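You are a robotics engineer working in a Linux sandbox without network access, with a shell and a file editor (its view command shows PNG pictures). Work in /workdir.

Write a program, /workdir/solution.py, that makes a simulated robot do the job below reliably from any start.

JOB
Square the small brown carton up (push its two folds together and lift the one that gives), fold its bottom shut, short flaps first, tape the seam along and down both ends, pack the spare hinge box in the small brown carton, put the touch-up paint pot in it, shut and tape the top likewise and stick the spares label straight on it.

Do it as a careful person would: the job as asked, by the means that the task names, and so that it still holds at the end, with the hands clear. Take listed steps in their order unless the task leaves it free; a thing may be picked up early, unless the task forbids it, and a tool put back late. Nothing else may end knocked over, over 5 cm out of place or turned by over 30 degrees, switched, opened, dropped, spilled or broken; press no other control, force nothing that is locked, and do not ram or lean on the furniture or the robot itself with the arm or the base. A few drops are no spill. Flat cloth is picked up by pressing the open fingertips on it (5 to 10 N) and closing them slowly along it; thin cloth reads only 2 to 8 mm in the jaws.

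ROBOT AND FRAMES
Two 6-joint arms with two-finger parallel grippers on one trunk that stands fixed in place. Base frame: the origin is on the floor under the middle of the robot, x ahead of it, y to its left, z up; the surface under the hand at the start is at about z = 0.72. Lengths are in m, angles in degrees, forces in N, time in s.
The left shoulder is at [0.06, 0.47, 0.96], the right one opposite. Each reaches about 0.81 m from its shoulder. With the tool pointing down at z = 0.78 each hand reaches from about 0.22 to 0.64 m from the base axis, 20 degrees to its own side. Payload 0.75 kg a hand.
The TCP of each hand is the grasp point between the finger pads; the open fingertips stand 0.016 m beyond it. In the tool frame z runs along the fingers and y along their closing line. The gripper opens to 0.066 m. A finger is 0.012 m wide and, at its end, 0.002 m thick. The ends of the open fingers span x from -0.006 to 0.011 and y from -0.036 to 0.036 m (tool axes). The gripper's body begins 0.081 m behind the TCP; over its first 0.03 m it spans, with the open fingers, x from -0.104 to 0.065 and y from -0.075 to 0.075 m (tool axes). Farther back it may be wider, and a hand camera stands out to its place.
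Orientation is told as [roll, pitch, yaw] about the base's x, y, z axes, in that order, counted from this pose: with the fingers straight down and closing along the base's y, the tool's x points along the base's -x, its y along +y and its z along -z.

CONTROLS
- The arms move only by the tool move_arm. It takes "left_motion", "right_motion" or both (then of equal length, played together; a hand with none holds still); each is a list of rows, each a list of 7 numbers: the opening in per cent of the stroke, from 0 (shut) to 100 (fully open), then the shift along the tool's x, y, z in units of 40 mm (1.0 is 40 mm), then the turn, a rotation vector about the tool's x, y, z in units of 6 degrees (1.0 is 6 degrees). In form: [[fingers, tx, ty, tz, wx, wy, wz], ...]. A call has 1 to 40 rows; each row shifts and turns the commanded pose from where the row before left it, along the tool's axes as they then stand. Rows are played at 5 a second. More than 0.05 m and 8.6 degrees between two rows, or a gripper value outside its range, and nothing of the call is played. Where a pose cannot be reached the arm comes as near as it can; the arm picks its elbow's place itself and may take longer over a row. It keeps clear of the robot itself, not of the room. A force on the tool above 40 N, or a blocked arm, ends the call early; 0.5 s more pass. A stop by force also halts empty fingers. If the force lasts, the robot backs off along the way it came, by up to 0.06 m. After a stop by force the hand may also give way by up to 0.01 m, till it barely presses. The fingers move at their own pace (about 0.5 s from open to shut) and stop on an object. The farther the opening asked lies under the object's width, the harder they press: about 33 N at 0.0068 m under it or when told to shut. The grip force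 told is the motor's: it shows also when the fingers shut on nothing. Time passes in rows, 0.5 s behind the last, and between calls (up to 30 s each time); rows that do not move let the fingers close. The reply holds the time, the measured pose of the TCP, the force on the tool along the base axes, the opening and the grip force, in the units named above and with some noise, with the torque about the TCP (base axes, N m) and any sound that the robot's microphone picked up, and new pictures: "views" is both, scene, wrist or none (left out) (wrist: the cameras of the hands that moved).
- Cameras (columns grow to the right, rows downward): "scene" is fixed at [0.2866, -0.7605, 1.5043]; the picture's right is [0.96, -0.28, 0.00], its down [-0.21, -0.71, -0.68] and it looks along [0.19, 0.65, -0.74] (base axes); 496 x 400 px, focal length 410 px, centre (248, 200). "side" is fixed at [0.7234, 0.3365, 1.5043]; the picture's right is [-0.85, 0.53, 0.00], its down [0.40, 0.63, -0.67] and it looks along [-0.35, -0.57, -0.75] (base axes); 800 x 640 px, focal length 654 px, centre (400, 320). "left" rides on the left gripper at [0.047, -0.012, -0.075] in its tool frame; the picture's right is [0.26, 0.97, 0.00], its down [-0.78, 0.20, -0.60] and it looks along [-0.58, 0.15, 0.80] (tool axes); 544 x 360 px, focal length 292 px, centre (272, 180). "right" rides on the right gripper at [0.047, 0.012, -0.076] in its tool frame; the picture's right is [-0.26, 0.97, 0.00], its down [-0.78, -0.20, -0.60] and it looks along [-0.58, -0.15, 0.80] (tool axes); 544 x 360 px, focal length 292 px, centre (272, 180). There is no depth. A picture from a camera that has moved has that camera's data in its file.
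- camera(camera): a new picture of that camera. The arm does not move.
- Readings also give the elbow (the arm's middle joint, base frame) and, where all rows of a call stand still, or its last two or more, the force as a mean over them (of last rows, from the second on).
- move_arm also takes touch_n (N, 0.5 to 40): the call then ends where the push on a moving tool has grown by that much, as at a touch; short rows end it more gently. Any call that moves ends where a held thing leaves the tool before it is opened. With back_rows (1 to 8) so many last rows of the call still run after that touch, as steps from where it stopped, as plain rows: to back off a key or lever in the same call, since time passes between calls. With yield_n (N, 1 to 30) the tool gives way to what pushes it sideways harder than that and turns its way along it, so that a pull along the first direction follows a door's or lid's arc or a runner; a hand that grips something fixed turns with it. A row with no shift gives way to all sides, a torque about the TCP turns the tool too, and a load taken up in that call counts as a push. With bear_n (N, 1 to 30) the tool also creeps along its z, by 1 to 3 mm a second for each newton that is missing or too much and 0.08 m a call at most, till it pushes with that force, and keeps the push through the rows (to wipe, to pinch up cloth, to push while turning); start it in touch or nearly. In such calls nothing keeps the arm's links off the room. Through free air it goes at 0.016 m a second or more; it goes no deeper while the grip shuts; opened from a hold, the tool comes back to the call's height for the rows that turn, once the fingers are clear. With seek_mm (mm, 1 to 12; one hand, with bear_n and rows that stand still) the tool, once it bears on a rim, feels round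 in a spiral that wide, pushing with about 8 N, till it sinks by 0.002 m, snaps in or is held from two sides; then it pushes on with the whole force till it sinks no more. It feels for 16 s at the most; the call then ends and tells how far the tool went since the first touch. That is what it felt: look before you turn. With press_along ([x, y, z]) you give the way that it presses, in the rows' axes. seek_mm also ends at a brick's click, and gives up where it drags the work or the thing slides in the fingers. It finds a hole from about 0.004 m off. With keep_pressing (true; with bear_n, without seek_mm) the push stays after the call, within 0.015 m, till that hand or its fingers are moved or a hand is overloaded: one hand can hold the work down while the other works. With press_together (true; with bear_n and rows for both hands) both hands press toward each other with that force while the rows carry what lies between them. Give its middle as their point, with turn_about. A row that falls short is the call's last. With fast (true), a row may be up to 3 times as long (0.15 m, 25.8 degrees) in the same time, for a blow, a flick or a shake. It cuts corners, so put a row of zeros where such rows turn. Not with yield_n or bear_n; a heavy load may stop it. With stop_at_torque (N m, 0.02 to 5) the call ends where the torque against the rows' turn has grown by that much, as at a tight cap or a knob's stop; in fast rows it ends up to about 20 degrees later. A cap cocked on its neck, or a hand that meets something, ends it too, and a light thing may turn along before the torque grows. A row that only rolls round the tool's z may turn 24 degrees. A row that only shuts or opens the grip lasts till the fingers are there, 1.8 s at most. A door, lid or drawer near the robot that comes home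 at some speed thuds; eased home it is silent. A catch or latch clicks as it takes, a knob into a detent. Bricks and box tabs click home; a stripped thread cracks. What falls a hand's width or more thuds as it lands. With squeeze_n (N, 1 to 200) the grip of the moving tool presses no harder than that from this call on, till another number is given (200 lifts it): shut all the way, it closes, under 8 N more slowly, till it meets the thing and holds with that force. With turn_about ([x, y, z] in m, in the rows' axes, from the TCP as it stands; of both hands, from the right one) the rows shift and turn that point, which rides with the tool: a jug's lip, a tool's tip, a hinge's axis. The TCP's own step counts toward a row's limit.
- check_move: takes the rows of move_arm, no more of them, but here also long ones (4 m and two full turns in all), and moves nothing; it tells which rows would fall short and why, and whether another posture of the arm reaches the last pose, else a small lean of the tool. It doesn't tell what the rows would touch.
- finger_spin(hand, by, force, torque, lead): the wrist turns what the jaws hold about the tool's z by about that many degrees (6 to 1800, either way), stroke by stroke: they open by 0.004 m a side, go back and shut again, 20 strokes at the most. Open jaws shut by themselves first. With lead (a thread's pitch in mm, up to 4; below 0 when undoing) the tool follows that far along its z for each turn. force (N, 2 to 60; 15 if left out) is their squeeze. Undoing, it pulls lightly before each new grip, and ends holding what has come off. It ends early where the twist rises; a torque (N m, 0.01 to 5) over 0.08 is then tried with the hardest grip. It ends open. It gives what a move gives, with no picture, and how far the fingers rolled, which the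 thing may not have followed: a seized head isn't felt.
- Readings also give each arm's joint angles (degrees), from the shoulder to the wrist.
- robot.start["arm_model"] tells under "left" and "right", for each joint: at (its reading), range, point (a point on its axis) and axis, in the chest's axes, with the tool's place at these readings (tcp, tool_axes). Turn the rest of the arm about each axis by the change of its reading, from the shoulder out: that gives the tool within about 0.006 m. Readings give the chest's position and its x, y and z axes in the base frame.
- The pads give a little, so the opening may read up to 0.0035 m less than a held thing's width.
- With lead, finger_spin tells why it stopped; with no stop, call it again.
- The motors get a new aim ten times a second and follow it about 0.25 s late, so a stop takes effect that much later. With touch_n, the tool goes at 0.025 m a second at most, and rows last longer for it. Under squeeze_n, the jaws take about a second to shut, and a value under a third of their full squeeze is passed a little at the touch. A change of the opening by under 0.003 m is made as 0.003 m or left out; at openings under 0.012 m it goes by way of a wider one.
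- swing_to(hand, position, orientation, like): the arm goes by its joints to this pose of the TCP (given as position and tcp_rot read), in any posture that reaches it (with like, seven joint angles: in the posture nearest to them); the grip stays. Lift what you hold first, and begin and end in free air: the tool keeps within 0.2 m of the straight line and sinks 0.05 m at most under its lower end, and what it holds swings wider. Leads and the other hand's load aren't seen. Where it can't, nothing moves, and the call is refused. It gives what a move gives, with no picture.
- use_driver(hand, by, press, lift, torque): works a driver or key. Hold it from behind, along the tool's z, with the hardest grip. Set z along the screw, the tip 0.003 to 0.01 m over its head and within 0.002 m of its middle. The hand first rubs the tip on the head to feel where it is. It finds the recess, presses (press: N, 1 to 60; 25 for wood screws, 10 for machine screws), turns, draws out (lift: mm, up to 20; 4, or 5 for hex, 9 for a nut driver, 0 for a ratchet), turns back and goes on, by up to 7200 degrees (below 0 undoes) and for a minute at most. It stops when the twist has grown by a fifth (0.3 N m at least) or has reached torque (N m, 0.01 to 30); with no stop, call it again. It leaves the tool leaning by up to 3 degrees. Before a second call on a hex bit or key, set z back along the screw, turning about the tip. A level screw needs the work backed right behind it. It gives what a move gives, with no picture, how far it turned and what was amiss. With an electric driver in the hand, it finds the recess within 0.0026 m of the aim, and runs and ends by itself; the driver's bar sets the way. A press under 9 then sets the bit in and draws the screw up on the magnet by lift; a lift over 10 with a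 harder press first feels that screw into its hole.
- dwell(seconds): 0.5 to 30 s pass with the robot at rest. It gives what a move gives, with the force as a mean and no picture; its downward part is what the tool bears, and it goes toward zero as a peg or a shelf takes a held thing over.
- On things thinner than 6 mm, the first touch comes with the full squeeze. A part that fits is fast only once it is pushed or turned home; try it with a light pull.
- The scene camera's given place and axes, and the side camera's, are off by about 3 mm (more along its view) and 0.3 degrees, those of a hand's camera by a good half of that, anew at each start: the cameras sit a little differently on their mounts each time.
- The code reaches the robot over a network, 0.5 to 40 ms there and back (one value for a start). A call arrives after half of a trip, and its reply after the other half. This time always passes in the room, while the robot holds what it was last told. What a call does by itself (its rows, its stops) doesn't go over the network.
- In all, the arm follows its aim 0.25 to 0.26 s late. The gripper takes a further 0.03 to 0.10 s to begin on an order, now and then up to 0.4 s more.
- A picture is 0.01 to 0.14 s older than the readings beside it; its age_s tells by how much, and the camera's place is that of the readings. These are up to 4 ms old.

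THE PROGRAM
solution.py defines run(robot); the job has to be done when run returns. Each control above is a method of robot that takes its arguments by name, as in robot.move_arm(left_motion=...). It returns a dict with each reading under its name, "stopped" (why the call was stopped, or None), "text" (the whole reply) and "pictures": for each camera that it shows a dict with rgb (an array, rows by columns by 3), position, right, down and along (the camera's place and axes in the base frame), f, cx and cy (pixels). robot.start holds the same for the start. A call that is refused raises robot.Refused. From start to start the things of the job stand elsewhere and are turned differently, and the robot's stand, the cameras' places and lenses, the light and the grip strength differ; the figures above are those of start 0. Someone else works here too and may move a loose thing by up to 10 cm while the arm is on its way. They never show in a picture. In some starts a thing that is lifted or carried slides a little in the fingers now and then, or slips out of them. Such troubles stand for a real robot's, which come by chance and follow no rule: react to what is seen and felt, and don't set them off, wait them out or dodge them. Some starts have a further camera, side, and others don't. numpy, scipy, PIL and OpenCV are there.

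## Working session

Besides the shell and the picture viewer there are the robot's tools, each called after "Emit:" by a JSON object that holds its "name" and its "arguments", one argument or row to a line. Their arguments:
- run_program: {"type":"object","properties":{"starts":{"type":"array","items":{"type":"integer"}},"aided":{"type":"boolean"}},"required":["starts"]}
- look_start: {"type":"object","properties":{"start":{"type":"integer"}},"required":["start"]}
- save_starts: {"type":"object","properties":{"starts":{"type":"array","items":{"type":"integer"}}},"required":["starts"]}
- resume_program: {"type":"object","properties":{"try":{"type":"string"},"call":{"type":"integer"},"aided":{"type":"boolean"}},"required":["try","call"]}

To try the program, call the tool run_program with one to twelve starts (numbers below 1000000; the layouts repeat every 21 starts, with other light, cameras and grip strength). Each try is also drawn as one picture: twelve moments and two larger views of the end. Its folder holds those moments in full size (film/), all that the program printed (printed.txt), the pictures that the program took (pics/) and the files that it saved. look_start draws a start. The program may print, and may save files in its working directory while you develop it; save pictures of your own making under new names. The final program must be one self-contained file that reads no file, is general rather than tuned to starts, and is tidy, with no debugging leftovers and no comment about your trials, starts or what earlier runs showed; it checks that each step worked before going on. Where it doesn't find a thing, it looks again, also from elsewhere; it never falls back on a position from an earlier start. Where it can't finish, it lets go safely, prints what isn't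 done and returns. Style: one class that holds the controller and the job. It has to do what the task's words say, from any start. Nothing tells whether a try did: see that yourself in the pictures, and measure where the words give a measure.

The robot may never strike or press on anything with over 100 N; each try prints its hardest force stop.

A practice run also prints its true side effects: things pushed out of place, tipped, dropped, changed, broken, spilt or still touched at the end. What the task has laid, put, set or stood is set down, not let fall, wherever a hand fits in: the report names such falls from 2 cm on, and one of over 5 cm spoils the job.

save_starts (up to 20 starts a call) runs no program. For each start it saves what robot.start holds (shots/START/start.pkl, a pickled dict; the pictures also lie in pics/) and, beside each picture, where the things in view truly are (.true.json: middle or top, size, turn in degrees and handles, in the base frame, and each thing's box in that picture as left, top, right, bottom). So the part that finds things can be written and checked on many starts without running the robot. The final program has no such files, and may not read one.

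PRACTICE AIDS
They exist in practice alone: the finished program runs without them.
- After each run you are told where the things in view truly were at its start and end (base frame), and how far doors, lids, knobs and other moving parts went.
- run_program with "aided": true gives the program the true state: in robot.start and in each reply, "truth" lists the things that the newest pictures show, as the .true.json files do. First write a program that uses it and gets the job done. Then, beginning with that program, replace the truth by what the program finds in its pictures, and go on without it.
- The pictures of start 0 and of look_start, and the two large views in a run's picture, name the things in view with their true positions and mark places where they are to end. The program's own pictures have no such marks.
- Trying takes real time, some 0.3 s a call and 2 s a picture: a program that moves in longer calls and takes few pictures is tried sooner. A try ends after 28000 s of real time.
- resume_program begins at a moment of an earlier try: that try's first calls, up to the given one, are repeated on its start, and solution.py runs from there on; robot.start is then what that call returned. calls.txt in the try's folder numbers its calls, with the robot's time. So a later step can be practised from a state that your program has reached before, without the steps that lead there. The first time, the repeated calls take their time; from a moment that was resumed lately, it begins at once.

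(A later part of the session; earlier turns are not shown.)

```bash
cd /workdir; sed -n '/^#39 /,/^#62 /p' runs/070_start10/trace.txt | cut -c1-130; echo; sed -n '/^#93 /,/^#117 /p' runs/070_start0/trace.txt | cut -c1-130; grep -n "" solution.py | sed -n '944,968p' | cut -c1-150
```

```text
#39 plant:931 C[335 -55 722] -88 t0 w2  R[-3 0 -3][0 1 4] 
#40 plant:931 C[335 -55 722] -88 t0 w2 L[-1 0 -3][0 0 2]  
#41 plant:933 C[335 -55 722] -88 t0 w2 L[-1 3 -3][-2 4 4] R[-5 -3 -3][-3 -1 4] 
#42 plant:934 C[335 -55 722] -88 t0 w2 L[-2 0 -3][-2 1 -5] R[5 1 0][-3 -1 -2] 
#43 plant:934 C[335 -55 722] -88 t0 w2 L[1 -2 1][4 -5 -7] R[-1 -2 -1][5 2 -8] 
#44 plant:934 C[335 -55 722] -88 t0 w2 L[-1 3 -1][3 -4 -7] R[-1 0 1][0 -1 -6] 
#45 plant:935 C[335 -55 722] -88 t0 w2 L[-1 5 0][-9 12 20] R[-1 1 2][-11 -4 15] 
#46 crack:949 C[335 -55 722] -88 t0 w2  R[0 1 1][-7 -4 21] 
#47 crack:951 C[335 -55 722] -88 t0 w2  R[0 3 1][0 -1 4] 
#48 crack:952 C[335 -55 722] -88 t0 w2  R[1 1 1][1 0 3] 
#49 crack:952 C[335 -55 722] -88 t0 w2  R[-1 0 0][3 0 4] 
#50 crack:952 C[335 -55 722] -88 t0 w2  R[-2 -2 -2][-5 -2 4] 
#51 crack:953 C[333 -46 722] -88 t0 w2  R[4 4 1][-6 -2 2] 
#52 crack:955 C[333 -44 722] -88 t0 w2 L[0 4 0][-8 14 16] R[4 11 3][0 0 -5] 
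#53 crack:958 C[332 -54 722] -87 t0 w2 L[-4 -9 4][-4 6 2] R[6 20 6][1 0 -5] 
#54 crack:962 C[333 -55 722] -87 t0 w2 L[-1 -3 0][0 -2 3] R[2 5 1][0 0 -6] 
#55 crack:964 C[333 -55 722] -87 t0 w2  R[1 0 -2][-6 -5 -1] 
#56 crack:965 C[333 -55 722] -87 t0 w2  R[0 -2 -1][2 1 3] 
#57 crack:966 C[333 -55 722] -87 t0 w2  R[-1 0 -2][7 2 -6] 
#58 crack:967 C[333 -55 722] -87 t0 w2  R[1 0 -1][-1 0 -5] 
#59 crack:968 C[333 -55 722] -87 t0 w2 L[0 3 -1][4 -5 -6]  
#60 square_up:1012 C[333 -55 722] -87 t0 w2 L[2 2 -5][1 -1 -4]  
#61 square_up:1012 C[333 -55 722] -87 t0 w2  R[-1 -2 0][1 1 -5] 
room squaring_place [335 -60 0] [22 22 57 43 77]
#65 plant:931 C[333 -55 722] -87 t0 w2  R[-2 0 -1][2 0 4] 
#66 plant:931 C[333 -55 722] -87 t0 w2 L[0 4 -3][-1 0 1]  
#67 plant:933 C[333 -55 722] -87 t0 w2 L[0 2 -3][-3 3 5] R[-6 -1 -3][-5 -1 4] 
#68 plant:934 C[333 -55 722] -87 t0 w2 L[0 1 -3][0 -2 -4] R[5 1 1][0 0 -4] 
#69 plant:934 C[333 -55 722] -87 t0 w2 L[1 -1 2][2 -3 -8] R[1 1 0][7 3 -6] 
#70 plant:934 C[333 -55 722] -87 t0 w2 L[-1 -1 2][2 -4 -3]  
#71 plant:935 C[333 -55 722] -87 t0 w2 L[-3 2 1][-10 15 22] R[-1 1 2][-4 -2 11] 
#72 crack:949 C[333 -55 722] -87 t0 w2  R[0 1 1][0 -1 16] 
#73 crack:951 C[333 -55 722] -87 t0 w2  R[-2 0 1][0 -1 4] 
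#74 crack:952 C[333 -55 722] -87 t0 w2  R[0 -1 -1][-3 -1 4] 
#75 crack:952 C[333 -55 722] -87 t0 w2  R[1 0 0][2 1 -2] 
#76 crack:952 C[333 -55 722] -87 t0 w2  R[1 -2 0][6 1 -8] 
#77 crack:953 C[331 -45 722] -86 t0 w2  R[2 5 2][-5 -2 4] 
#78 crack:955 C[331 -45 722] -87 t0 w2 L[-3 1 1][-10 17 22] R[4 12 6][-1 -1 -8] 
#79 crack:958 C[329 -54 722] -85 t0 w2 L[-7 -9 2][-3 5 4] R[4 20 7][0 -1 -6] 
#80 crack:962 C[329 -55 722] -85 t0 w2 L[-5 -7 1][-1 -2 10] R[1 4 3][0 0 -6] 
#81 crack:964 C[329 -55 722] -85 t0 w2  R[-2 0 2][-6 -5 -1] 
#82 crack:965 C[329 -55 722] -85 t0 w2  R[0 0 0][1 1 4] 
#83 crack:966 C[329 -55 722] -85 t0 w2  R[-1 0 1][7 2 -5] 
#84 crack:967 C[329 -55 722] -85 t0 w2  R[-1 -2 2][-1 0 -5] 
#85 crack:968 C[329 -55 722] -85 t0 w2 L[-4 3 -4][4 -4 -7]  
#86 square_up:1012 C[329 -55 722] -85 t0 w2 L[1 1 -4][1 -1 -5]  
#87 square_up:1012 C[329 -55 722] -85 t0 w2  R[-1 -3 0][1 1 -5] 
room squaring_place [335 -60 0] [22 22 57 43 77]
#91 drag_flat:919 C[329 -55 722] -85 t0 w2  R[-3 -2 -2][1 1 3] 
#92 drag_flat:919 C[329 -55 722] -85 t0 w2 L[0 3 -6][1 -1 2]  
#93 drag_flat:920 C[330 -55 722] -85 t0 w2 L[-1 3 -5][-2 3 4] R[-3 -2 -2][1 1 3] 
#94 drag_flat:921 C[330 -56 722] -85 t0 w2 L[0 2 2][-6 13 24] R[-3 -2 2][-6 -6 29] 
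#95 drag_flat:923 C[337 -62 722] -88 t0 w2 L[-2 -1 2][-8 13 23] R[5 -4 2][6 3 7] 
#96 drag_flat:924 C[337 -62 722] -88 t0 w2 L[-1 3 -9][1 0 -6] R[-1 -1 -2][-1 0 -6] 
#97 square_up:1012 C[337 -62 722] -88 t0 w2 L[1 0 -7][0 0 -4]  
#98 square_up:1012 C[337 -62 722] -88 t0 w2  R[-2 -4 -1][5 4 0] 
room squaring_place [335 -60 0] [22 22 57 43 77]
#102 plant:931 C[337 -62 722] -88 t0 w2  R[-2 -1 -1][1 0 3] 
#103 plant:931 C[337 -62 722] -88 t0 w2 L[0 0 -6][0 -1 2]  
#104 plant:933 C[337 -62 722] -88 t0 w2 L[1 3 -5][-3 5 5] R[-2 -2 -1][1 0 4] 
#105 plant:934 C[337 -62 722] -88 t0 w2 L[0 -1 -2][-1 2 -8] R[-2 -1 -1][-5 -1 1] 
#106 plant:934 C[337 -62 722] -88 t0 w2 L[-1 -2 0][3 -6 -7] R[2 1 0][-4 -1 -1] 
#107 plant:934 C[337 -62 722] -88 t0 w2 L[-1 1 -1][4 -5 -6] R[2 1 0][4 1 -3] 
#108 plant:935 C[337 -62 722] -88 t0 w2 L[-1 3 1][-6 11 19] R[1 2 2][-4 -1 10] 
#109 crack:949 C[337 -62 722] -88 t0 w2  R[1 1 2][-1 -4 23] 
#110 crack:951 C[337 -62 722] -88 t0 w2  R[0 1 1][-2 0 4] 
#111 crack:952 C[337 -62 722] -88 t0 w2  R[0 1 0][2 1 2] 
#112 crack:952 C[337 -62 722] -88 t0 w2  R[-1 -1 0][2 1 3] 
#113 crack:952 C[337 -62 722] -88 t0 w2  R[-2 -1 0][-2 0 2] 
#114 crack:953 C[337 -52 722] -88 t0 w2  R[1 5 2][-5 -2 4] 
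#115 crack:955 C[337 -51 722] -88 t0 w2 L[-1 2 1][-6 10 12] R[2 11 4][1 -1 -6] 
#116 crack:958 C[336 -62 722] -87 t0 w2 L[-6 -9 4][-3 5 3] R[5 20 8][-1 -1 -3] 
#117 crack:962 C[337 -62 722] -87 t0 w2 L[-1 -4 1][0 -1 5] R[0 5 2][0 0 -7] 
#118 crack:964 C[337 -62 722] -87 t0 w2  R[-2 2 0][-7 -4 0] 
#119 crack:965 C[337 -62 722] -87 t0 w2  R[-1 2 2][1 1 4] 
#120 crack:966 C[337 -62 722] -87 t0 w2  R[-1 0 0][6 2 -5] 
#121 crack:967 C[337 -62 722] -87 t0 w2  R[0 0 0][0 1 -6] 
#122 crack:968 C[337 -62 722] -87 t0 w2 L[-2 3 0][5 -6 -6]  
#123 square_up:1012 C[337 -62 722] -87 t0 w2 L[2 2 -6][0 0 -5]  
#124 square_up:1012 C[337 -62 722] -87 t0 w2  R[0 -4 -1][1 0 -4] 
room squaring_place [335 -60 0] [22 22 57 43 77]
#128 plant:931 C[337 -62 722] -87 t0 w2  R[-3 -1 -1][2 -1 3] 
#129 plant:931 C[337 -62 722] -87 t0 w2 L[0 2 -6][0 -1 1]  
#130 plant:933 C[337 -62 722] -87 t0 w2 L[2 1 -3][-3 3 6] R[-4 -2 -2][-4 -1 4] 
#131 plant:934 C[337 -62 722] -87 t0 w2 L[0 0 -2][3 -4 -8] R[0 -1 -2][-2 0 -1] 
#132 plant:934 C[337 -62 722] -87 t0 w2 L[-3 3 -2][4 -5 -8] R[3 -1 0][-1 0 -6] 
#133 plant:934 C[337 -62 722] -87 t0 w2 L[2 -3 2][0 1 -5] R[1 0 1][3 1 -7] 
#134 plant:935 C[337 -62 722] -87 t0 w2 L[0 0 0][-5 9 12] R[1 1 2][-4 -1 3] 
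#135 crack:949 C[337 -62 722] -87 t0 w2  R[1 1 2][-5 -2 14] 
#136 crack:951 C[337 -62 722] -87 t0 w2  R[2 2 1][0 -1 4] 
#137 crack:952 C[337 -62 722] -87 t0 w2  R[1 0 1][1 1 3] 
#138 crack:952 C[337 -62 722] -87 t0 w2  R[-1 0 0][-1 0 4] 
#139 crack:952 C[337 -62 722] -87 t0 w2  R[1 1 0][2 0 2] 
#140 crack:953 C[338 -54 722] -87 t0 w2  R[3 3 1][-6 -4 1] 
#141 crack:955 C[338 -57 722] -87 t0 w2 L[-2 -4 1][-3 5 3] R[2 12 3][0 0 -6] 
#142 crack:958 C[336 -65 723] -86 t0 w2 L[-5 -13 5][-3 4 2] R[3 22 6][1 0 -5] 
#143 crack:962 C[336 -65 722] -85 t0 w2 L[0 -6 0][-1 0 5] R[-1 6 1][-1 -1 -6] 
#144 crack:964 C[336 -65 722] -85 t0 w2  R[-4 2 -1][-6 -4 -1] 
#145 crack:965 C[336 -65 722] -85 t0 w2  R[-3 1 -1][3 1 4] 
#146 crack:966 C[336 -65 722] -85 t0 w2  R[-1 1 -1][6 2 -3] 
#147 crack:967 C[336 -65 722] -85 t0 w2  R[-1 0 -1][-1 1 -5] 
#148 crack:968 C[336 -65 722] -85 t0 w2 L[-1 -2 1][4 -5 -6]  
#149 square_up:1012 C[336 -65 722] -85 t0 w2 L[2 0 -6][1 0 -4]  
#150 square_up:1012 C[336 -65 722] -85 t0 w2  R[0 -4 1][0 0 -5] 
room squaring_place [335 -60 0] [22 22 57 43 77]
#154 drag_flat:919 C[336 -65 722] -85 t0 w2  R[-4 -1 -1][2 1 3] 
#155 drag_flat:919 C[336 -65 722] -85 t0 w2 L[1 3 -5][0 -1 3]  
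#156 drag_flat:920 C[336 -65 722] -85 t0 w2 L[0 4 -5][-1 4 6] R[-4 -1 -2][1 1 3] 
#157 drag_flat:921 C[337 -67 722] -85 t0 w2 L[2 1 2][-6 12 29] R[-4 -2 2][-4 -3 22] 
#158 drag_flat:923 C[337 -66 722] -87 t0 w2 L[-1 -3 2][2 -8 12] R[7 -5 2][10 0 8] 
#159 drag_flat:924 C[333 -58 722] -88 t0 w2 L[-3 5 -12][0 -1 -6] R[-2 -1 -1][-1 -1 -7] 
#160 square_up:1012 C[333 -58 722] -88 t0 w2 L[2 -2 -7][1 -1 -4]  
#161 square_up:1012 C[333 -58 722] -88 t0 w2  R[-3 -5 0][5 5 1] 
room squaring_place [335 -60 0] [22 22 57 43 77]
#165 plant:931 C[333 -58 722] -88 t0 w2  R[-2 -2 -1][2 1 4] 
#166 plant:931 C[333 -58 722] -88 t0 w2 L[-2 -1 -6][0 0 2]  
#167 plant:933 C[333 -58 722] -88 t0 w2 L[1 2 -5][-2 4 4] R[-4 -1 -2][-2 0 3] 
#168 plant:934 C[333 -58 722] -88 t0 w2 L[1 -1 -2][2 -2 -8] R[4 1 0][0 -1 -2] 
#169 plant:934 C[333 -58 722] -88 t0 w2 L[-2 1 -1][3 -5 -8] R[0 1 1][6 2 -7] 
#170 plant:934 C[333 -58 722] -88 t0 w2 L[-2 1 -1][2 -2 -6] R[-1 0 0][6 2 -7] 
#171 plant:935 C[333 -58 722] -88 t0 w2 L[-1 1 1][-8 13 19] R[-1 -1 2][0 -1 10] 
#172 crack:949 C[333 -58 722] -88 t0 w2  R[-1 -1 2][2 -1 12] 
#173 crack:951 C[333 -58 722] -88 t0 w2  R[-2 -2 0][-1 0 4] 
#174 crack:952 C[333 -58 722] -88 t0 w2  R[2 1 0][-5 -2 3] 
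#175 crack:952 C[333 -58 722] -88 t0 w2  R[0 -2 -1][-6 -2 2] 
#176 crack:952 C[333 -58 722] -88 t0 w2  R[1 1 -1][0 0 -5] 
#177 crack:953 C[335 -49 722] -88 t0 w2  R[3 4 2][-6 -4 1] 
#178 crack:955 C[334 -51 722] -88 t0 w2 L[1 -1 1][-1 6 8] R[1 14 6][0 -1 -7] 
#179 crack:958 C[333 -58 723] -87 t0 w2 L[-5 -10 4][-1 3 2] R[5 24 9][4 1 -5] 
#180 crack:962 C[333 -59 722] -87 t0 w2 L[0 -4 1][1 -3 3] R[-1 7 3][0 -1 -6] 
#181 crack:964 C[333 -59 722] -87 t0 w2  R[-3 2 0][-6 -5 -1] 
#182 crack:965 C[333 -59 722] -87 t0 w2  R[-2 2 0][2 0 4] 
#183 crack:966 C[333 -59 722] -87 t0 w2  R[-2 3 1][7 2 -7] 
#184 crack:967 C[333 -59 722] -87 t0 w2  R[-2 2 3][-1 0 -6] 
#185 crack:968 C[333 -59 722] -87 t0 w2 L[-2 1 0][4 -6 -5]  
#186 square_up:1012 C[333 -59 722] -87 t0 w2 L[4 0 -5][1 -2 -4]  
#187 square_up:1012 C[333 -59 722] -87 t0 w2  R[0 -5 1][1 -1 -6] 
room squaring_place [335 -60 0] [22 22 57 43 77]
#191 plant:931 C[333 -59 722] -87 t0 w2  R[-2 -3 1][2 1 3] 
#192 plant:931 C[333 -59 722] -87 t0 w2 L[0 2 -6][0 0 2]  
#193 plant:933 C[333 -59 722] -87 t0 w2 L[1 2 -4][-2 4 5] R[-1 -2 0][2 0 3] 
#194 plant:934 C[333 -59 722] -87 t0 w2 L[0 -1 -1][4 -3 -7] R[0 0 -1][-5 -2 4] 
#195 plant:934 C[333 -59 722] -87 t0 w2 L[-2 1 -2][4 -5 -8]  
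#196 plant:934 C[333 -59 722] -87 t0 w2 L[1 1 -1][2 -2 -6]  
#197 plant:935 C[333 -59 722] -87 t0 w2 L[1 1 0][-8 10 16] R[0 0 1][-11 -6 21] 
#198 crack:949 C[333 -59 722] -87 t0 w2  R[0 0 1][-10 -4 25] 
#199 crack:951 C[333 -59 722] -87 t0 w2  R[-1 1 -2][-4 -1 4] 
#200 crack:952 C[333 -59 722] -87 t0 w2  R[0 0 -1][-1 0 -6] 
#201 crack:952 C[333 -59 722] -87 t0 w2  R[4 1 3][4 2 -7] 
#202 crack:952 C[333 -59 722] -87 t0 w2  R[-2 1 -1][3 0 3] 
#203 crack:953 C[332 -49 722] -87 t0 w2  R[0 4 1][-5 -2 3] 
#204 crack:955 C[332 -51 722] -87 t0 w2 L[1 0 1][-5 10 12] R[0 11 2][-1 0 -7] 
#205 crack:958 C[331 -62 723] -86 t1 w2 L[-2 -13 5][0 2 4] R[2 19 5][0 -1 -6] 
#206 crack:962 C[331 -63 722] -86 t0 w2 L[2 -5 1][0 -3 3] R[-1 5 0][0 0 -7] 
#207 crack:964 C[331 -63 722] -86 t0 w2  R[-3 1 -3][-6 -6 0] 
#208 crack:965 C[331 -63 722] -86 t0 w2  R[-3 0 0][1 0 4] 
#209 crack:966 C[331 -63 722] -86 t0 w2  R[-2 0 -1][6 2 -4] 
#210 crack:967 C[331 -63 722] -86 t0 w2  R[-1 0 0][0 0 -6] 
#211 crack:968 C[331 -63 722] -86 t0 w2 L[0 -1 0][4 -5 -6]  
#212 square_up:1012 C[331 -63 722] -86 t0 w2 L[4 1 -4][2 -2 -4]  
#213 square_up:1012 C[331 -63 722] -86 t0 w2  R[1 -3 0][1 0 -5] 

#93 plant:931 C[325 -86 722] -89 t0 w2  R[-4 2 -2][0 1 3] 
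#94 plant:931 C[325 -86 722] -89 t0 w2 L[-3 4 -4][0 0 2]  
#95 plant:933 C[325 -86 722] -89 t0 w2 L[0 3 -4][-2 4 5] R[-4 1 -2][-1 0 4] 
#96 plant:934 C[325 -86 722] -89 t0 w2 L[-1 0 -2][-1 3 -3] R[1 0 -1][-2 0 -5] 
#97 plant:934 C[325 -86 722] -89 t0 w2 L[1 -2 2][4 -3 -6] R[1 0 2][6 2 -7] 
#98 plant:934 C[325 -86 722] -89 t0 w2 L[0 0 1][4 -4 -5] R[-1 0 0][-2 0 3] 
#99 plant:935 C[325 -86 722] -89 t0 w2 L[-1 4 1][-8 15 21] R[-2 -1 4][-13 -4 32] 
#100 crack:949 C[325 -86 722] -89 t0 w2  R[-2 -1 4][-3 -1 10] 
#101 crack:951 C[325 -86 722] -89 t0 w2  R[4 0 0][-4 -1 4] 
#102 crack:952 C[325 -86 722] -89 t0 w2  R[2 0 0][0 0 1] 
#103 crack:952 C[325 -86 722] -89 t0 w2  R[-1 2 -1][2 1 2] 
#104 crack:952 C[325 -86 722] -89 t0 w2  R[-3 -1 -1][2 0 -3] 
#105 crack:953 C[324 -83 722] -89 t0 w2  R[-1 -1 1][-7 -6 2] 
#106 crack:955 C[325 -82 738] -89 t8 w2 L[-2 -2 0][-1 2 1] R[-2 -1 0][-4 -7 -6] 
#107 crack:958 C[326 -82 738] -89 t8 w2 L[-7 -8 2][-1 2 -3] R[-2 -1 1][1 -14 -4] 
#108 crack:962 C[327 -75 725] -89 t2 w26 L[2 1 0][1 0 5] R[-2 -14 -2][-1 -7 -5] 
#109 crack:964 C[328 -75 722] -89 t0 w74  R[3 -33 -4][2 1 2] 
#110 crack:965 C[327 -74 722] -89 t0 w28  R[0 -3 2][1 -4 6] 
#111 crack:966 C[327 -75 722] -90 t0 w17  R[1 2 1][2 2 1] 
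#112 crack:967 C[327 -75 722] -90 t0 w17  R[1 1 2][0 0 -6] 
#113 crack:968 C[327 -75 722] -90 t0 w17 L[0 -2 2][4 -5 -6]  
#114 square_up:1012 C[327 -75 722] -90 t0 w17 L[2 0 2][1 -1 -4]  
#116 square_up:1012 C[327 -75 722] -90 t0 w17  R[-2 -3 3][2 0 -4] 
room squaring_place [335 -90 0] [15 12 19 5 31]
#121 plant:931 C[327 -75 722] -90 t0 w17  R[-2 -1 -4][2 0 3] 
#122 plant:931 C[327 -75 722] -90 t0 w17 L[-1 1 -5][2 -1 2]  
#123 plant:933 C[327 -75 722] -90 t0 w17 L[1 3 -4][-3 3 5] R[-4 -1 -2][2 0 4] 
#124 plant:934 C[327 -75 722] -90 t0 w17 L[-1 0 -2][1 -2 -6] R[2 1 1][-5 0 2] 
#125 plant:934 C[327 -75 722] -90 t0 w17 L[1 -2 2][2 0 -6] R[-1 0 -1][3 1 0] 
#126 plant:934 C[327 -75 722] -90 t0 w17 L[-1 -2 2][0 1 -1]  
#127 plant:935 C[327 -75 722] -90 t0 w17 L[-2 1 1][-9 13 17] R[-2 0 -1][-1 0 3] 
#128 bend_square:985 C[327 -70 722] -91 t0 w90  R[7 -6 7][-12 -21 24] 
#129 bend_square:986 C[329 -69 723] -92 t1 w91 L[2 8 -9][4 3 -14]  
room bend_square [327 -166 0] [14 14]
#130 bend_square:990 C[332 -162 724] -95 t1 w89 L[9 11 -6][-1 14 6] R[5 -2 7][5 -3 7] 
#131 bend_square:991 C[331 -164 724] -95 t1 w89  R[4 -2 5][4 -2 14] 
#132 bend_square:992 C[329 -163 722] -94 t0 w88 L[-1 2 -1][1 0 -6]  
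#133 bend_square:993 C[322 -171 722] -93 t0 w135  R[4 -1 4][-8 -12 21] 
#135 bend_square:995 C[315 -184 722] -93 t0 w108  R[-2 2 -1][5 3 -1] 
#136 bend_square:996 C[315 -184 722] -93 t0 w93  R[-2 0 0][6 3 -3] 
#137 bend_square:997 C[315 -184 722] -93 t0 w91  R[-1 -1 1][0 1 -6] 
#138 square_up:1012 C[315 -184 722] -93 t0 w91 L[1 -1 -5][-5 9 -7]  
#139 square_up:1012 C[315 -184 722] -93 t0 w91  R[-2 -1 0][2 -1 -3] 
room stand_up [335 -100 0] [22 15]
#143 slide:1031 C[315 -184 722] -93 t0 w91  R[-2 -1 -2][0 1 1] 
#144 slide:1031 C[315 -184 722] -93 t0 w91 L[-2 3 -7][1 -1 3]  
#145 slide:1032 C[315 -184 722] -93 t0 w91 L[0 2 -6][-4 7 4] R[2 -3 -2][-4 -1 4] 
#146 slide:1033 C[315 -185 722] -93 t0 w89 L[-2 -1 -5][-4 9 4] R[1 1 -2][-2 -2 2] 
#147 slide:1034 C[318 -99 722] -90 t0 w89 L[-6 0 -6][5 -5 -7] R[-1 2 -1][-5 -3 4] 
#148 slide:1035 C[318 -99 722] -90 t0 w89 L[-2 3 -6][5 -5 -6] R[-3 0 -1][5 1 -6] 
#149 stand_up:1101 C[318 -99 722] -90 t0 w89 L[2 1 -5][-4 7 -6]  
#150 stand_up:1101 C[318 -99 722] -90 t0 w89  R[-1 1 -2][1 0 -4] 
room stand_up [350 -90 0] [14 19]
#154 pinch_and_turn:1057 C[318 -99 722] -90 t0 w89 L[0 4 -7][1 1 4]  
#155 pinch_and_turn:1057 C[318 -99 722] -90 t0 w89  R[3 -4 -1][1 0 2] 
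#156 pinch_and_turn:1058 C[318 -99 722] -90 t0 w89 L[2 2 -5][-2 3 6] R[3 -2 -2][-2 -1 6] 
#157 pinch_and_turn:1059 C[318 -99 722] -90 t0 w89 L[2 0 -1][0 1 1] R[1 1 -1][4 -1 2] 
#158 pinch_and_turn:1059 C[318 -99 722] -90 t0 w89 L[0 -1 0][2 -2 -10] R[-5 1 0][1 1 -7] 
#159 pinch_and_turn:1059 C[318 -99 722] -90 t0 w89  R[1 0 0][-3 0 -6] 
#160 pinch_and_turn:1060 C[319 -101 722] -90 t0 w90 L[0 1 2][-3 5 6] R[5 -2 1][-4 -3 -6] 
#161 pinch_and_turn:1061 C[320 -102 723] -90 t0 w90 L[1 0 2][-4 17 5] R[7 -2 3][-3 -13 -6] 
#162 pinch_and_turn:1063 C[316 -102 778] -89 t2 w88 L[-4 -1 -4][3 8 -10] R[4 -2 1][3 -11 -9] 
#163 pinch_and_turn:1063 C[323 -95 826] -88 t15 w88 L[-6 -4 -2][-2 11 -8] R[4 -6 1][0 -13 -7] 
#164 pinch_and_turn:1063 C[275 -92 857] -89 t50 w87 L[-5 -2 -3][-2 11 -7] R[3 -3 2][0 -12 -8] 
#165 pinch_and_turn:1063 C[253 -92 917] -89 t90 w88 L[-3 -1 -1][-6 16 2] R[2 -3 0][-6 -12 2] 
#166 pinch_and_turn:1063 C[253 -92 874] -88 t90 w88 L[-3 -1 1][-5 16 4] R[3 -3 2][-4 -13 4] 
#167 pinch_and_turn:1063 C[254 -93 856] -89 t90 w88 L[0 -2 4][-5 19 9] R[3 -4 3][-4 -14 8] 
#168 pinch_and_turn:1064 C[256 -93 856] -89 t90 w88 L[1 -2 5][-2 6 7] R[5 -4 2][-3 -5 4] 
#169 pinch_and_turn:1066 C[256 -93 856] -89 t90 w88 L[-6 -2 -2][3 -3 -8] R[-3 1 -1][4 1 -4] 
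#170 pinch_and_turn:1067 C[256 -93 856] -89 t90 w88 L[-4 -2 -4][0 0 -6] R[-3 0 1][0 2 -6] 
#171 experiment:1590 C[256 -93 856] -89 t90 w88 L[3 -2 -4][-3 4 -3]  [343 -93 -89][1 0 0 0]
#172 experiment:1590 C[256 -93 856] -89 t90 w88  R[2 -2 -1][-2 -2 -2] [343 -93 -89][1 0 0 0]
room working_place [352 -105 -26] [35 76 30]
#176 grip_flaps:1123 C[256 -93 856] -89 t90 w88  R[1 -2 -4][1 1 4] [343 -93 -89][1 0 0 0]
#177 grip_flaps:1123 C[256 -93 856] -89 t90 w88 L[1 0 -8][1 0 3]  [343 -93 -89][1 0 0 0]
#178 grip_flaps:1124 C[256 -93 856] -89 t90 w88 L[2 0 -1][-7 8 5] R[0 -2 -5][1 0 4] [343 -93 -89][1 5 0 0]
#179 grip_flaps:1125 C[256 -93 856] -89 t90 w88 L[2 0 -1][5 -4 6] R[0 0 -2][2 0 -4] [343 -93 -89][1 5 0 0]
#180 grip_flaps:1125 C[254 -93 856] -89 t90 w88 L[-1 2 -1][5 -4 2] R[0 -1 3][2 2 -3] [341 -93 -89][1 3 0 0]
#181 grip_flaps:1125 C[254 -93 856] -89 t90 w88 L[-1 -1 1][-8 8 -1] R[-1 2 1][-4 -5 -1] [341 -93 -89][1 1 0 0]
#182 grip_flaps:1126 C[254 -92 856] -89 t90 w88 L[-1 -1 1][0 1 3] R[-1 3 1][-2 -1 0] [341 -93 -89][1 1 0 0]
#183 turn_by_flaps:1145 C[312 -182 856] -25 t90 w88 L[2 0 1][0 0 10] R[0 1 2][4 2 15] [352 -104 -26][1 1 1 0]
#184 turn_by_flaps:1147 C[311 -182 856] -25 t90 w88 L[2 -1 1][1 -5 2] R[0 0 -4][-2 -1 1] [352 -104 -26][1 1 1 0]
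#185 turn_by_flaps:1147 C[311 -182 856] -25 t90 w88 L[0 0 -4][2 -9 -1] R[-1 2 -3][-8 -5 -4] [352 -104 -26][1 1 1 0]
#186 shut_flaps:1218 C[311 -182 856] -25 t90 w88 L[1 -2 -6][-6 8 -8]  [352 -104 -26][1 1 1 0]
#187 shut_flaps:1218 C[311 -182 856] -25 t90 w88  R[1 -4 -2][5 2 3] [352 -104 -26][1 1 1 0]
#191 fold_short_flaps:1164 C[311 -182 856] -25 t90 w88 L[1 0 -8][1 -1 4]  [352 -104 -26][1 1 1 0]
#192 fold_short_flaps:1164 C[311 -182 856] -25 t90 w88  R[1 -4 -7][-8 -6 -3] [352 -104 -26][1 1 1 0]
#193 fold_short_flaps:1166 C[311 -182 856] -25 t90 w88  R[1 -3 -7][1 1 2] [352 -104 -26][1 1 1 0]
#194 fold_short_flaps:1167 C[311 -182 856] -25 t90 w88  R[0 -3 -8][0 -1 4] [351 -105 -25][1 1 1 0]
#195 fold_short_flaps:1172 C[315 -193 856] -22 t90 w87 L[-13 -7 11][-2 2 18]  [353 -115 -23][-5 75 1 0]
#196 fold_short_flaps:1173 C[316 -193 856] -23 t90 w87 L[-1 0 -3][2 -3 6]  [353 -115 -23][-1 141 0 0]
#197 fold_short_flaps:1174 C[312 -188 856] -23 t90 w87 L[2 2 -9][7 -16 -1]  [350 -110 -23][-1 172 0 0]
#198 fold_short_flaps:1170 C[311 -188 856] -23 t90 w87  R[0 -2 -10][3 1 2] [349 -110 -23][-1 172 0 0]
#199 fold_short_flaps:1171 C[311 -188 856] -23 t90 w87  R[1 -1 -11][11 7 2] [349 -110 -22][-1 172 0 0]
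#200 fold_short_flaps:1172 C[303 -187 856] -22 t90 w86  R[15 -13 14][3 -4 23] [341 -109 -22][-1 172 -6 72]
#201 fold_short_flaps:1173 C[310 -188 857] -22 t90 w88  R[-1 -1 -2][0 1 7] [345 -108 -22][-1 172 -4 139]
#202 fold_short_flaps:1174 C[308 -186 858] -21 t90 w86  R[-2 2 -4][-8 -4 2] [345 -106 -21][-1 172 -3 172]
#204 fold_short_flaps:1176 C[312 -186 856] -20 t90 w86 L[-2 0 -6][-6 12 0] R[0 -3 -9][9 6 -1] [347 -106 -20][-1 142 -2 146]
#205 fold_short_flaps:1178 C[313 -185 856] -21 t90 w88 L[1 -1 -11][7 -14 2] R[-1 -1 -9][8 6 1] [347 -105 -21][-1 114 -1 114]
#206 shut_flaps:1223 C[313 -185 856] -21 t90 w88 L[2 -2 -6][1 -1 -4]  [347 -105 -21][-1 114 -1 114]
#207 shut_flaps:1223 C[313 -185 856] -21 t90 w88  R[2 -2 -2][4 2 4] [347 -105 -21][-1 114 -1 114]
#211 grip_flaps:1123 C[313 -185 856] -21 t90 w88 L[0 1 -8][0 -1 3]  [347 -105 -21][-1 114 -1 114]
#212 grip_flaps:1124 C[313 -185 856] -21 t90 w88 L[-1 1 -9][-4 10 -1]  [347 -105 -21][-1 114 -1 114]
#213 grip_flaps:1125 C[313 -185 856] -21 t90 w88 L[0 -2 -3][1 -1 -4]  [347 -105 -21][-1 114 -1 114]
#214 grip_flaps:1125 C[313 -185 856] -21 t90 w88 L[1 -1 3][3 -7 -2]  [347 -105 -21][-1 114 -1 114]
#215 grip_flaps:1125 C[313 -185 856] -21 t90 w88 L[1 1 3][0 -1 -1]  [347 -105 -21][-1 114 -1 114]
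#216 grip_flaps:1126 C[313 -184 857] -21 t90 w88 L[1 2 3][-2 5 0]  [347 -104 -21][-1 107 0 107]
#217 fold_long_flap:1192 C[313 -184 857] -21 t90 w88  R[-1 -1 -2][5 3 0] [347 -104 -20][-1 107 0 107]
#218 fold_long_flap:1195 C[335 -170 857] -19 t90 w88  R[3 -6 -5][-6 -11 1] [366 -90 -19][10 107 2 107]
#219 fold_long_flap:1196 C[343 -164 856] -19 t90 w88  R[6 -8 3][-5 -10 20] [374 -82 -19][91 106 4 104]
#220 fold_long_flap:1197 C[343 -163 856] -19 t90 w88  R[6 -8 3][-6 -11 24] [374 -82 -19][91 106 4 104]
#221 shut_flaps:1232 C[343 -162 856] -19 t90 w88 L[1 2 3][3 -6 0]  [374 -81 -19][91 106 1 102]
#222 shut_flaps:1232 C[343 -162 856] -19 t90 w88 L[-1 1 -3][1 -4 -4]  [374 -80 -19][91 106 1 102]
#223 shut_flaps:1233 C[343 -162 856] -19 t90 w88 L[2 -2 -4][1 -2 -4]  [374 -80 -19][91 106 1 102]
#226 shut_flaps:1233 C[343 -162 856] -19 t90 w88 L[2 1 -9][-2 2 1]  [374 -80 -19][91 106 1 102]
#228 fold_long_flap:1192 C[343 -161 856] -19 t90 w88 L[1 2 -9][9 -8 0]  [374 -80 -19][91 106 1 102]
#229 fold_long_flap:1195 C[343 -162 856] -19 t90 w88 L[22 15 -5][-3 15 3]  [374 -80 -19][91 106 18 102]
#230 fold_long_flap:1196 C[343 -162 856] -19 t90 w88 L[19 12 1][1 8 19]  [374 -80 -19][91 106 91 102]
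#231 fold_long_flap:1197 C[343 -162 856] -19 t90 w88 L[19 12 1][3 5 23]  [374 -80 -19][91 106 91 102]
#232 hold_seam:1205 C[343 -161 856] -19 t90 w90 L[-2 1 -10][1 -1 -5]  [372 -80 -19][91 106 48 102]
#233 hold_seam:1207 C[343 -161 856] -19 t90 w89 L[-1 1 -8][-4 8 0]  [372 -80 -19][91 106 48 102]
#234 hold_seam:1208 C[343 -162 856] -19 t90 w89 L[4 4 1][-4 10 21]  [372 -80 -19][91 106 91 103]
#235 hold_seam:1209 C[346 -162 856] -18 t90 w89  R[-1 -2 -6][7 6 -2] [374 -80 -18][91 106 91 103]
#236 shut_flaps:1237 C[346 -162 856] -18 t90 w89  R[2 -3 -2][0 0 -4] [374 -80 -18][91 106 91 103]
#239 shut_flaps:1237 C[346 -163 856] -18 t90 w89  R[0 1 -5][-10 -4 -5] [374 -80 -18][91 106 91 103]
#241 find:842 C[346 -163 856] -18 t90 w89  R[-1 -1 -6][10 -4 -1] [373 -81 -18][91 106 91 103]
#244 find:842 C[345 -163 856] -18 t90 w89  R[2 -1 -5][-8 5 -1] [373 -81 -18][91 106 91 103]
#246 take_gun:1246 C[345 -164 856] -18 t90 w89  R[-1 0 -3][5 -4 -6] [373 -81 -18][91 106 91 103]
#248 take_gun:1249 C[345 -164 856] -18 t90 w89  R[1 -1 -2][-3 2 4] [373 -81 -18][91 106 91 103]
#249 take_gun:1250 C[345 -164 856] -18 t90 w89  R[-2 2 -3][4 -3 -7] [373 -81 -18][91 106 91 103]
#250 take_gun:1250 C[345 -164 856] -18 t90 w89  R[0 0 2][2 0 -10] [373 -81 -18][91 106 91 103]
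#251 take_gun:1250 C[345 -164 856] -18 t90 w89  R[1 -1 2][1 0 3] [373 -81 -18][91 106 91 103]
#252 take_gun:1251 C[345 -164 856] -18 t90 w89  R[1 -1 2][-2 0 2] [373 -81 -18][91 106 91 103]
#253 take_gun:1254 C[345 -164 856] -18 t90 w89  R[0 1 2][1 -2 -9] [373 -82 -18][91 106 91 103] roller[390 -487 -87] inhand[-1 2 4]
#255 tape_seam:1302 C[345 -164 856] -18 t90 w89  R[2 -3 2][-10 -4 -9] [373 -82 -18][91 106 91 103] roller[102 48 136] inhand[7 -1 
#256 tape_seam:1302 C[345 -164 856] -18 t90 w89  R[2 -4 1][-15 -7 -12] [373 -82 -18][91 106 91 103] roller[167 -3 24] inhand[6 1 3
#258 tape_seam:1305 C[345 -164 856] -18 t90 w89  R[1 1 0][-16 -6 -8] [373 -82 -18][91 106 91 103] roller[154 1 -40] inhand[1 0 -1]
#259 tape_seam:1307 C[345 -165 856] -18 t90 w89  R[12 -2 -44][-14 -4 -7] [373 -82 -18][91 106 91 102] roller[138 -6 -79] inhand[1 
#260 tape_seam:1308 C[345 -165 856] -18 t90 w89  R[9 -4 -45][-16 -6 -9] [372 -83 -18][90 105 90 102] roller[137 -4 -81] inhand[1 -
944:        """Pushes the flat carton's folds together and lifts the right one, until the tube opens."""
945:        b, reach = axes(self.place)[1], SHORT + 0.002
946:        start = self.lifter(self.place, reach + 0.012, 0, 8)
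947:        place = self.plant([start, self.lifter(self.place, 0.158, 85, 8)], roll)
948:        # The right fingers must pass just above the table: they feel for it first.
949:        self.move(push=dict(right=-Z * 4), rest=3)
950:        level = Z * (self.pose('right')[0][2] - start[0][2] + 0.004)
951:        self.move(0.3, right=[shifted(start, level + Z * 0.008), shifted(start, level)], push=dict(right=b * 0), rest=1)
952:        self.settle('right', within=0.001)
953:        self.move(0.2, right=shifted(self.lifter(place, reach, 0, 8), level), push=dict(right=b * 5), rest=3)
954:        lifted = self.lifter(place, 0.179, 21, 0)
955:        self.move(0.2, right=lifted, push=dict(left=-Z * 4 - b * 3, right=b * 8), rest=1)
956:        flat = self.span()
957:        for force in (14, 18, 21, 24, 27):
958:            self.move(push=dict(left=-Z * 3 - b * force / 2, right=b * force), rest=4)
959:            if self.span() < flat - 0.004:
960:                break
961:        arc = [self.lifter(place, 0.16, rise, 8) for rise in (25, 35, 50, 65, 85)]
962:        self.move(0.4, right=arc[:2], push=dict(left=-Z * 4, right=b * 4))
963:        if self.span() < flat - 0.01:
964:            self.move(0.5, right=arc[2:], push=dict(right=b * 2))
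965:            self.move(0.6, right=arc[-2::-1], push=dict(right=b * 0))
966:        self.move(0.4, right=[self.lifter(place, 0.165, 12, 8), self.lifter(place, 0.19, 10, 8)], push=dict(right=b * 0))
967:        self.shift('right', Z * 0.08 - b * 0.01)
968:        self.move(0.6, left=self.backstop(place, 0.04, 0.08), push=dict(left=b * 0))
```

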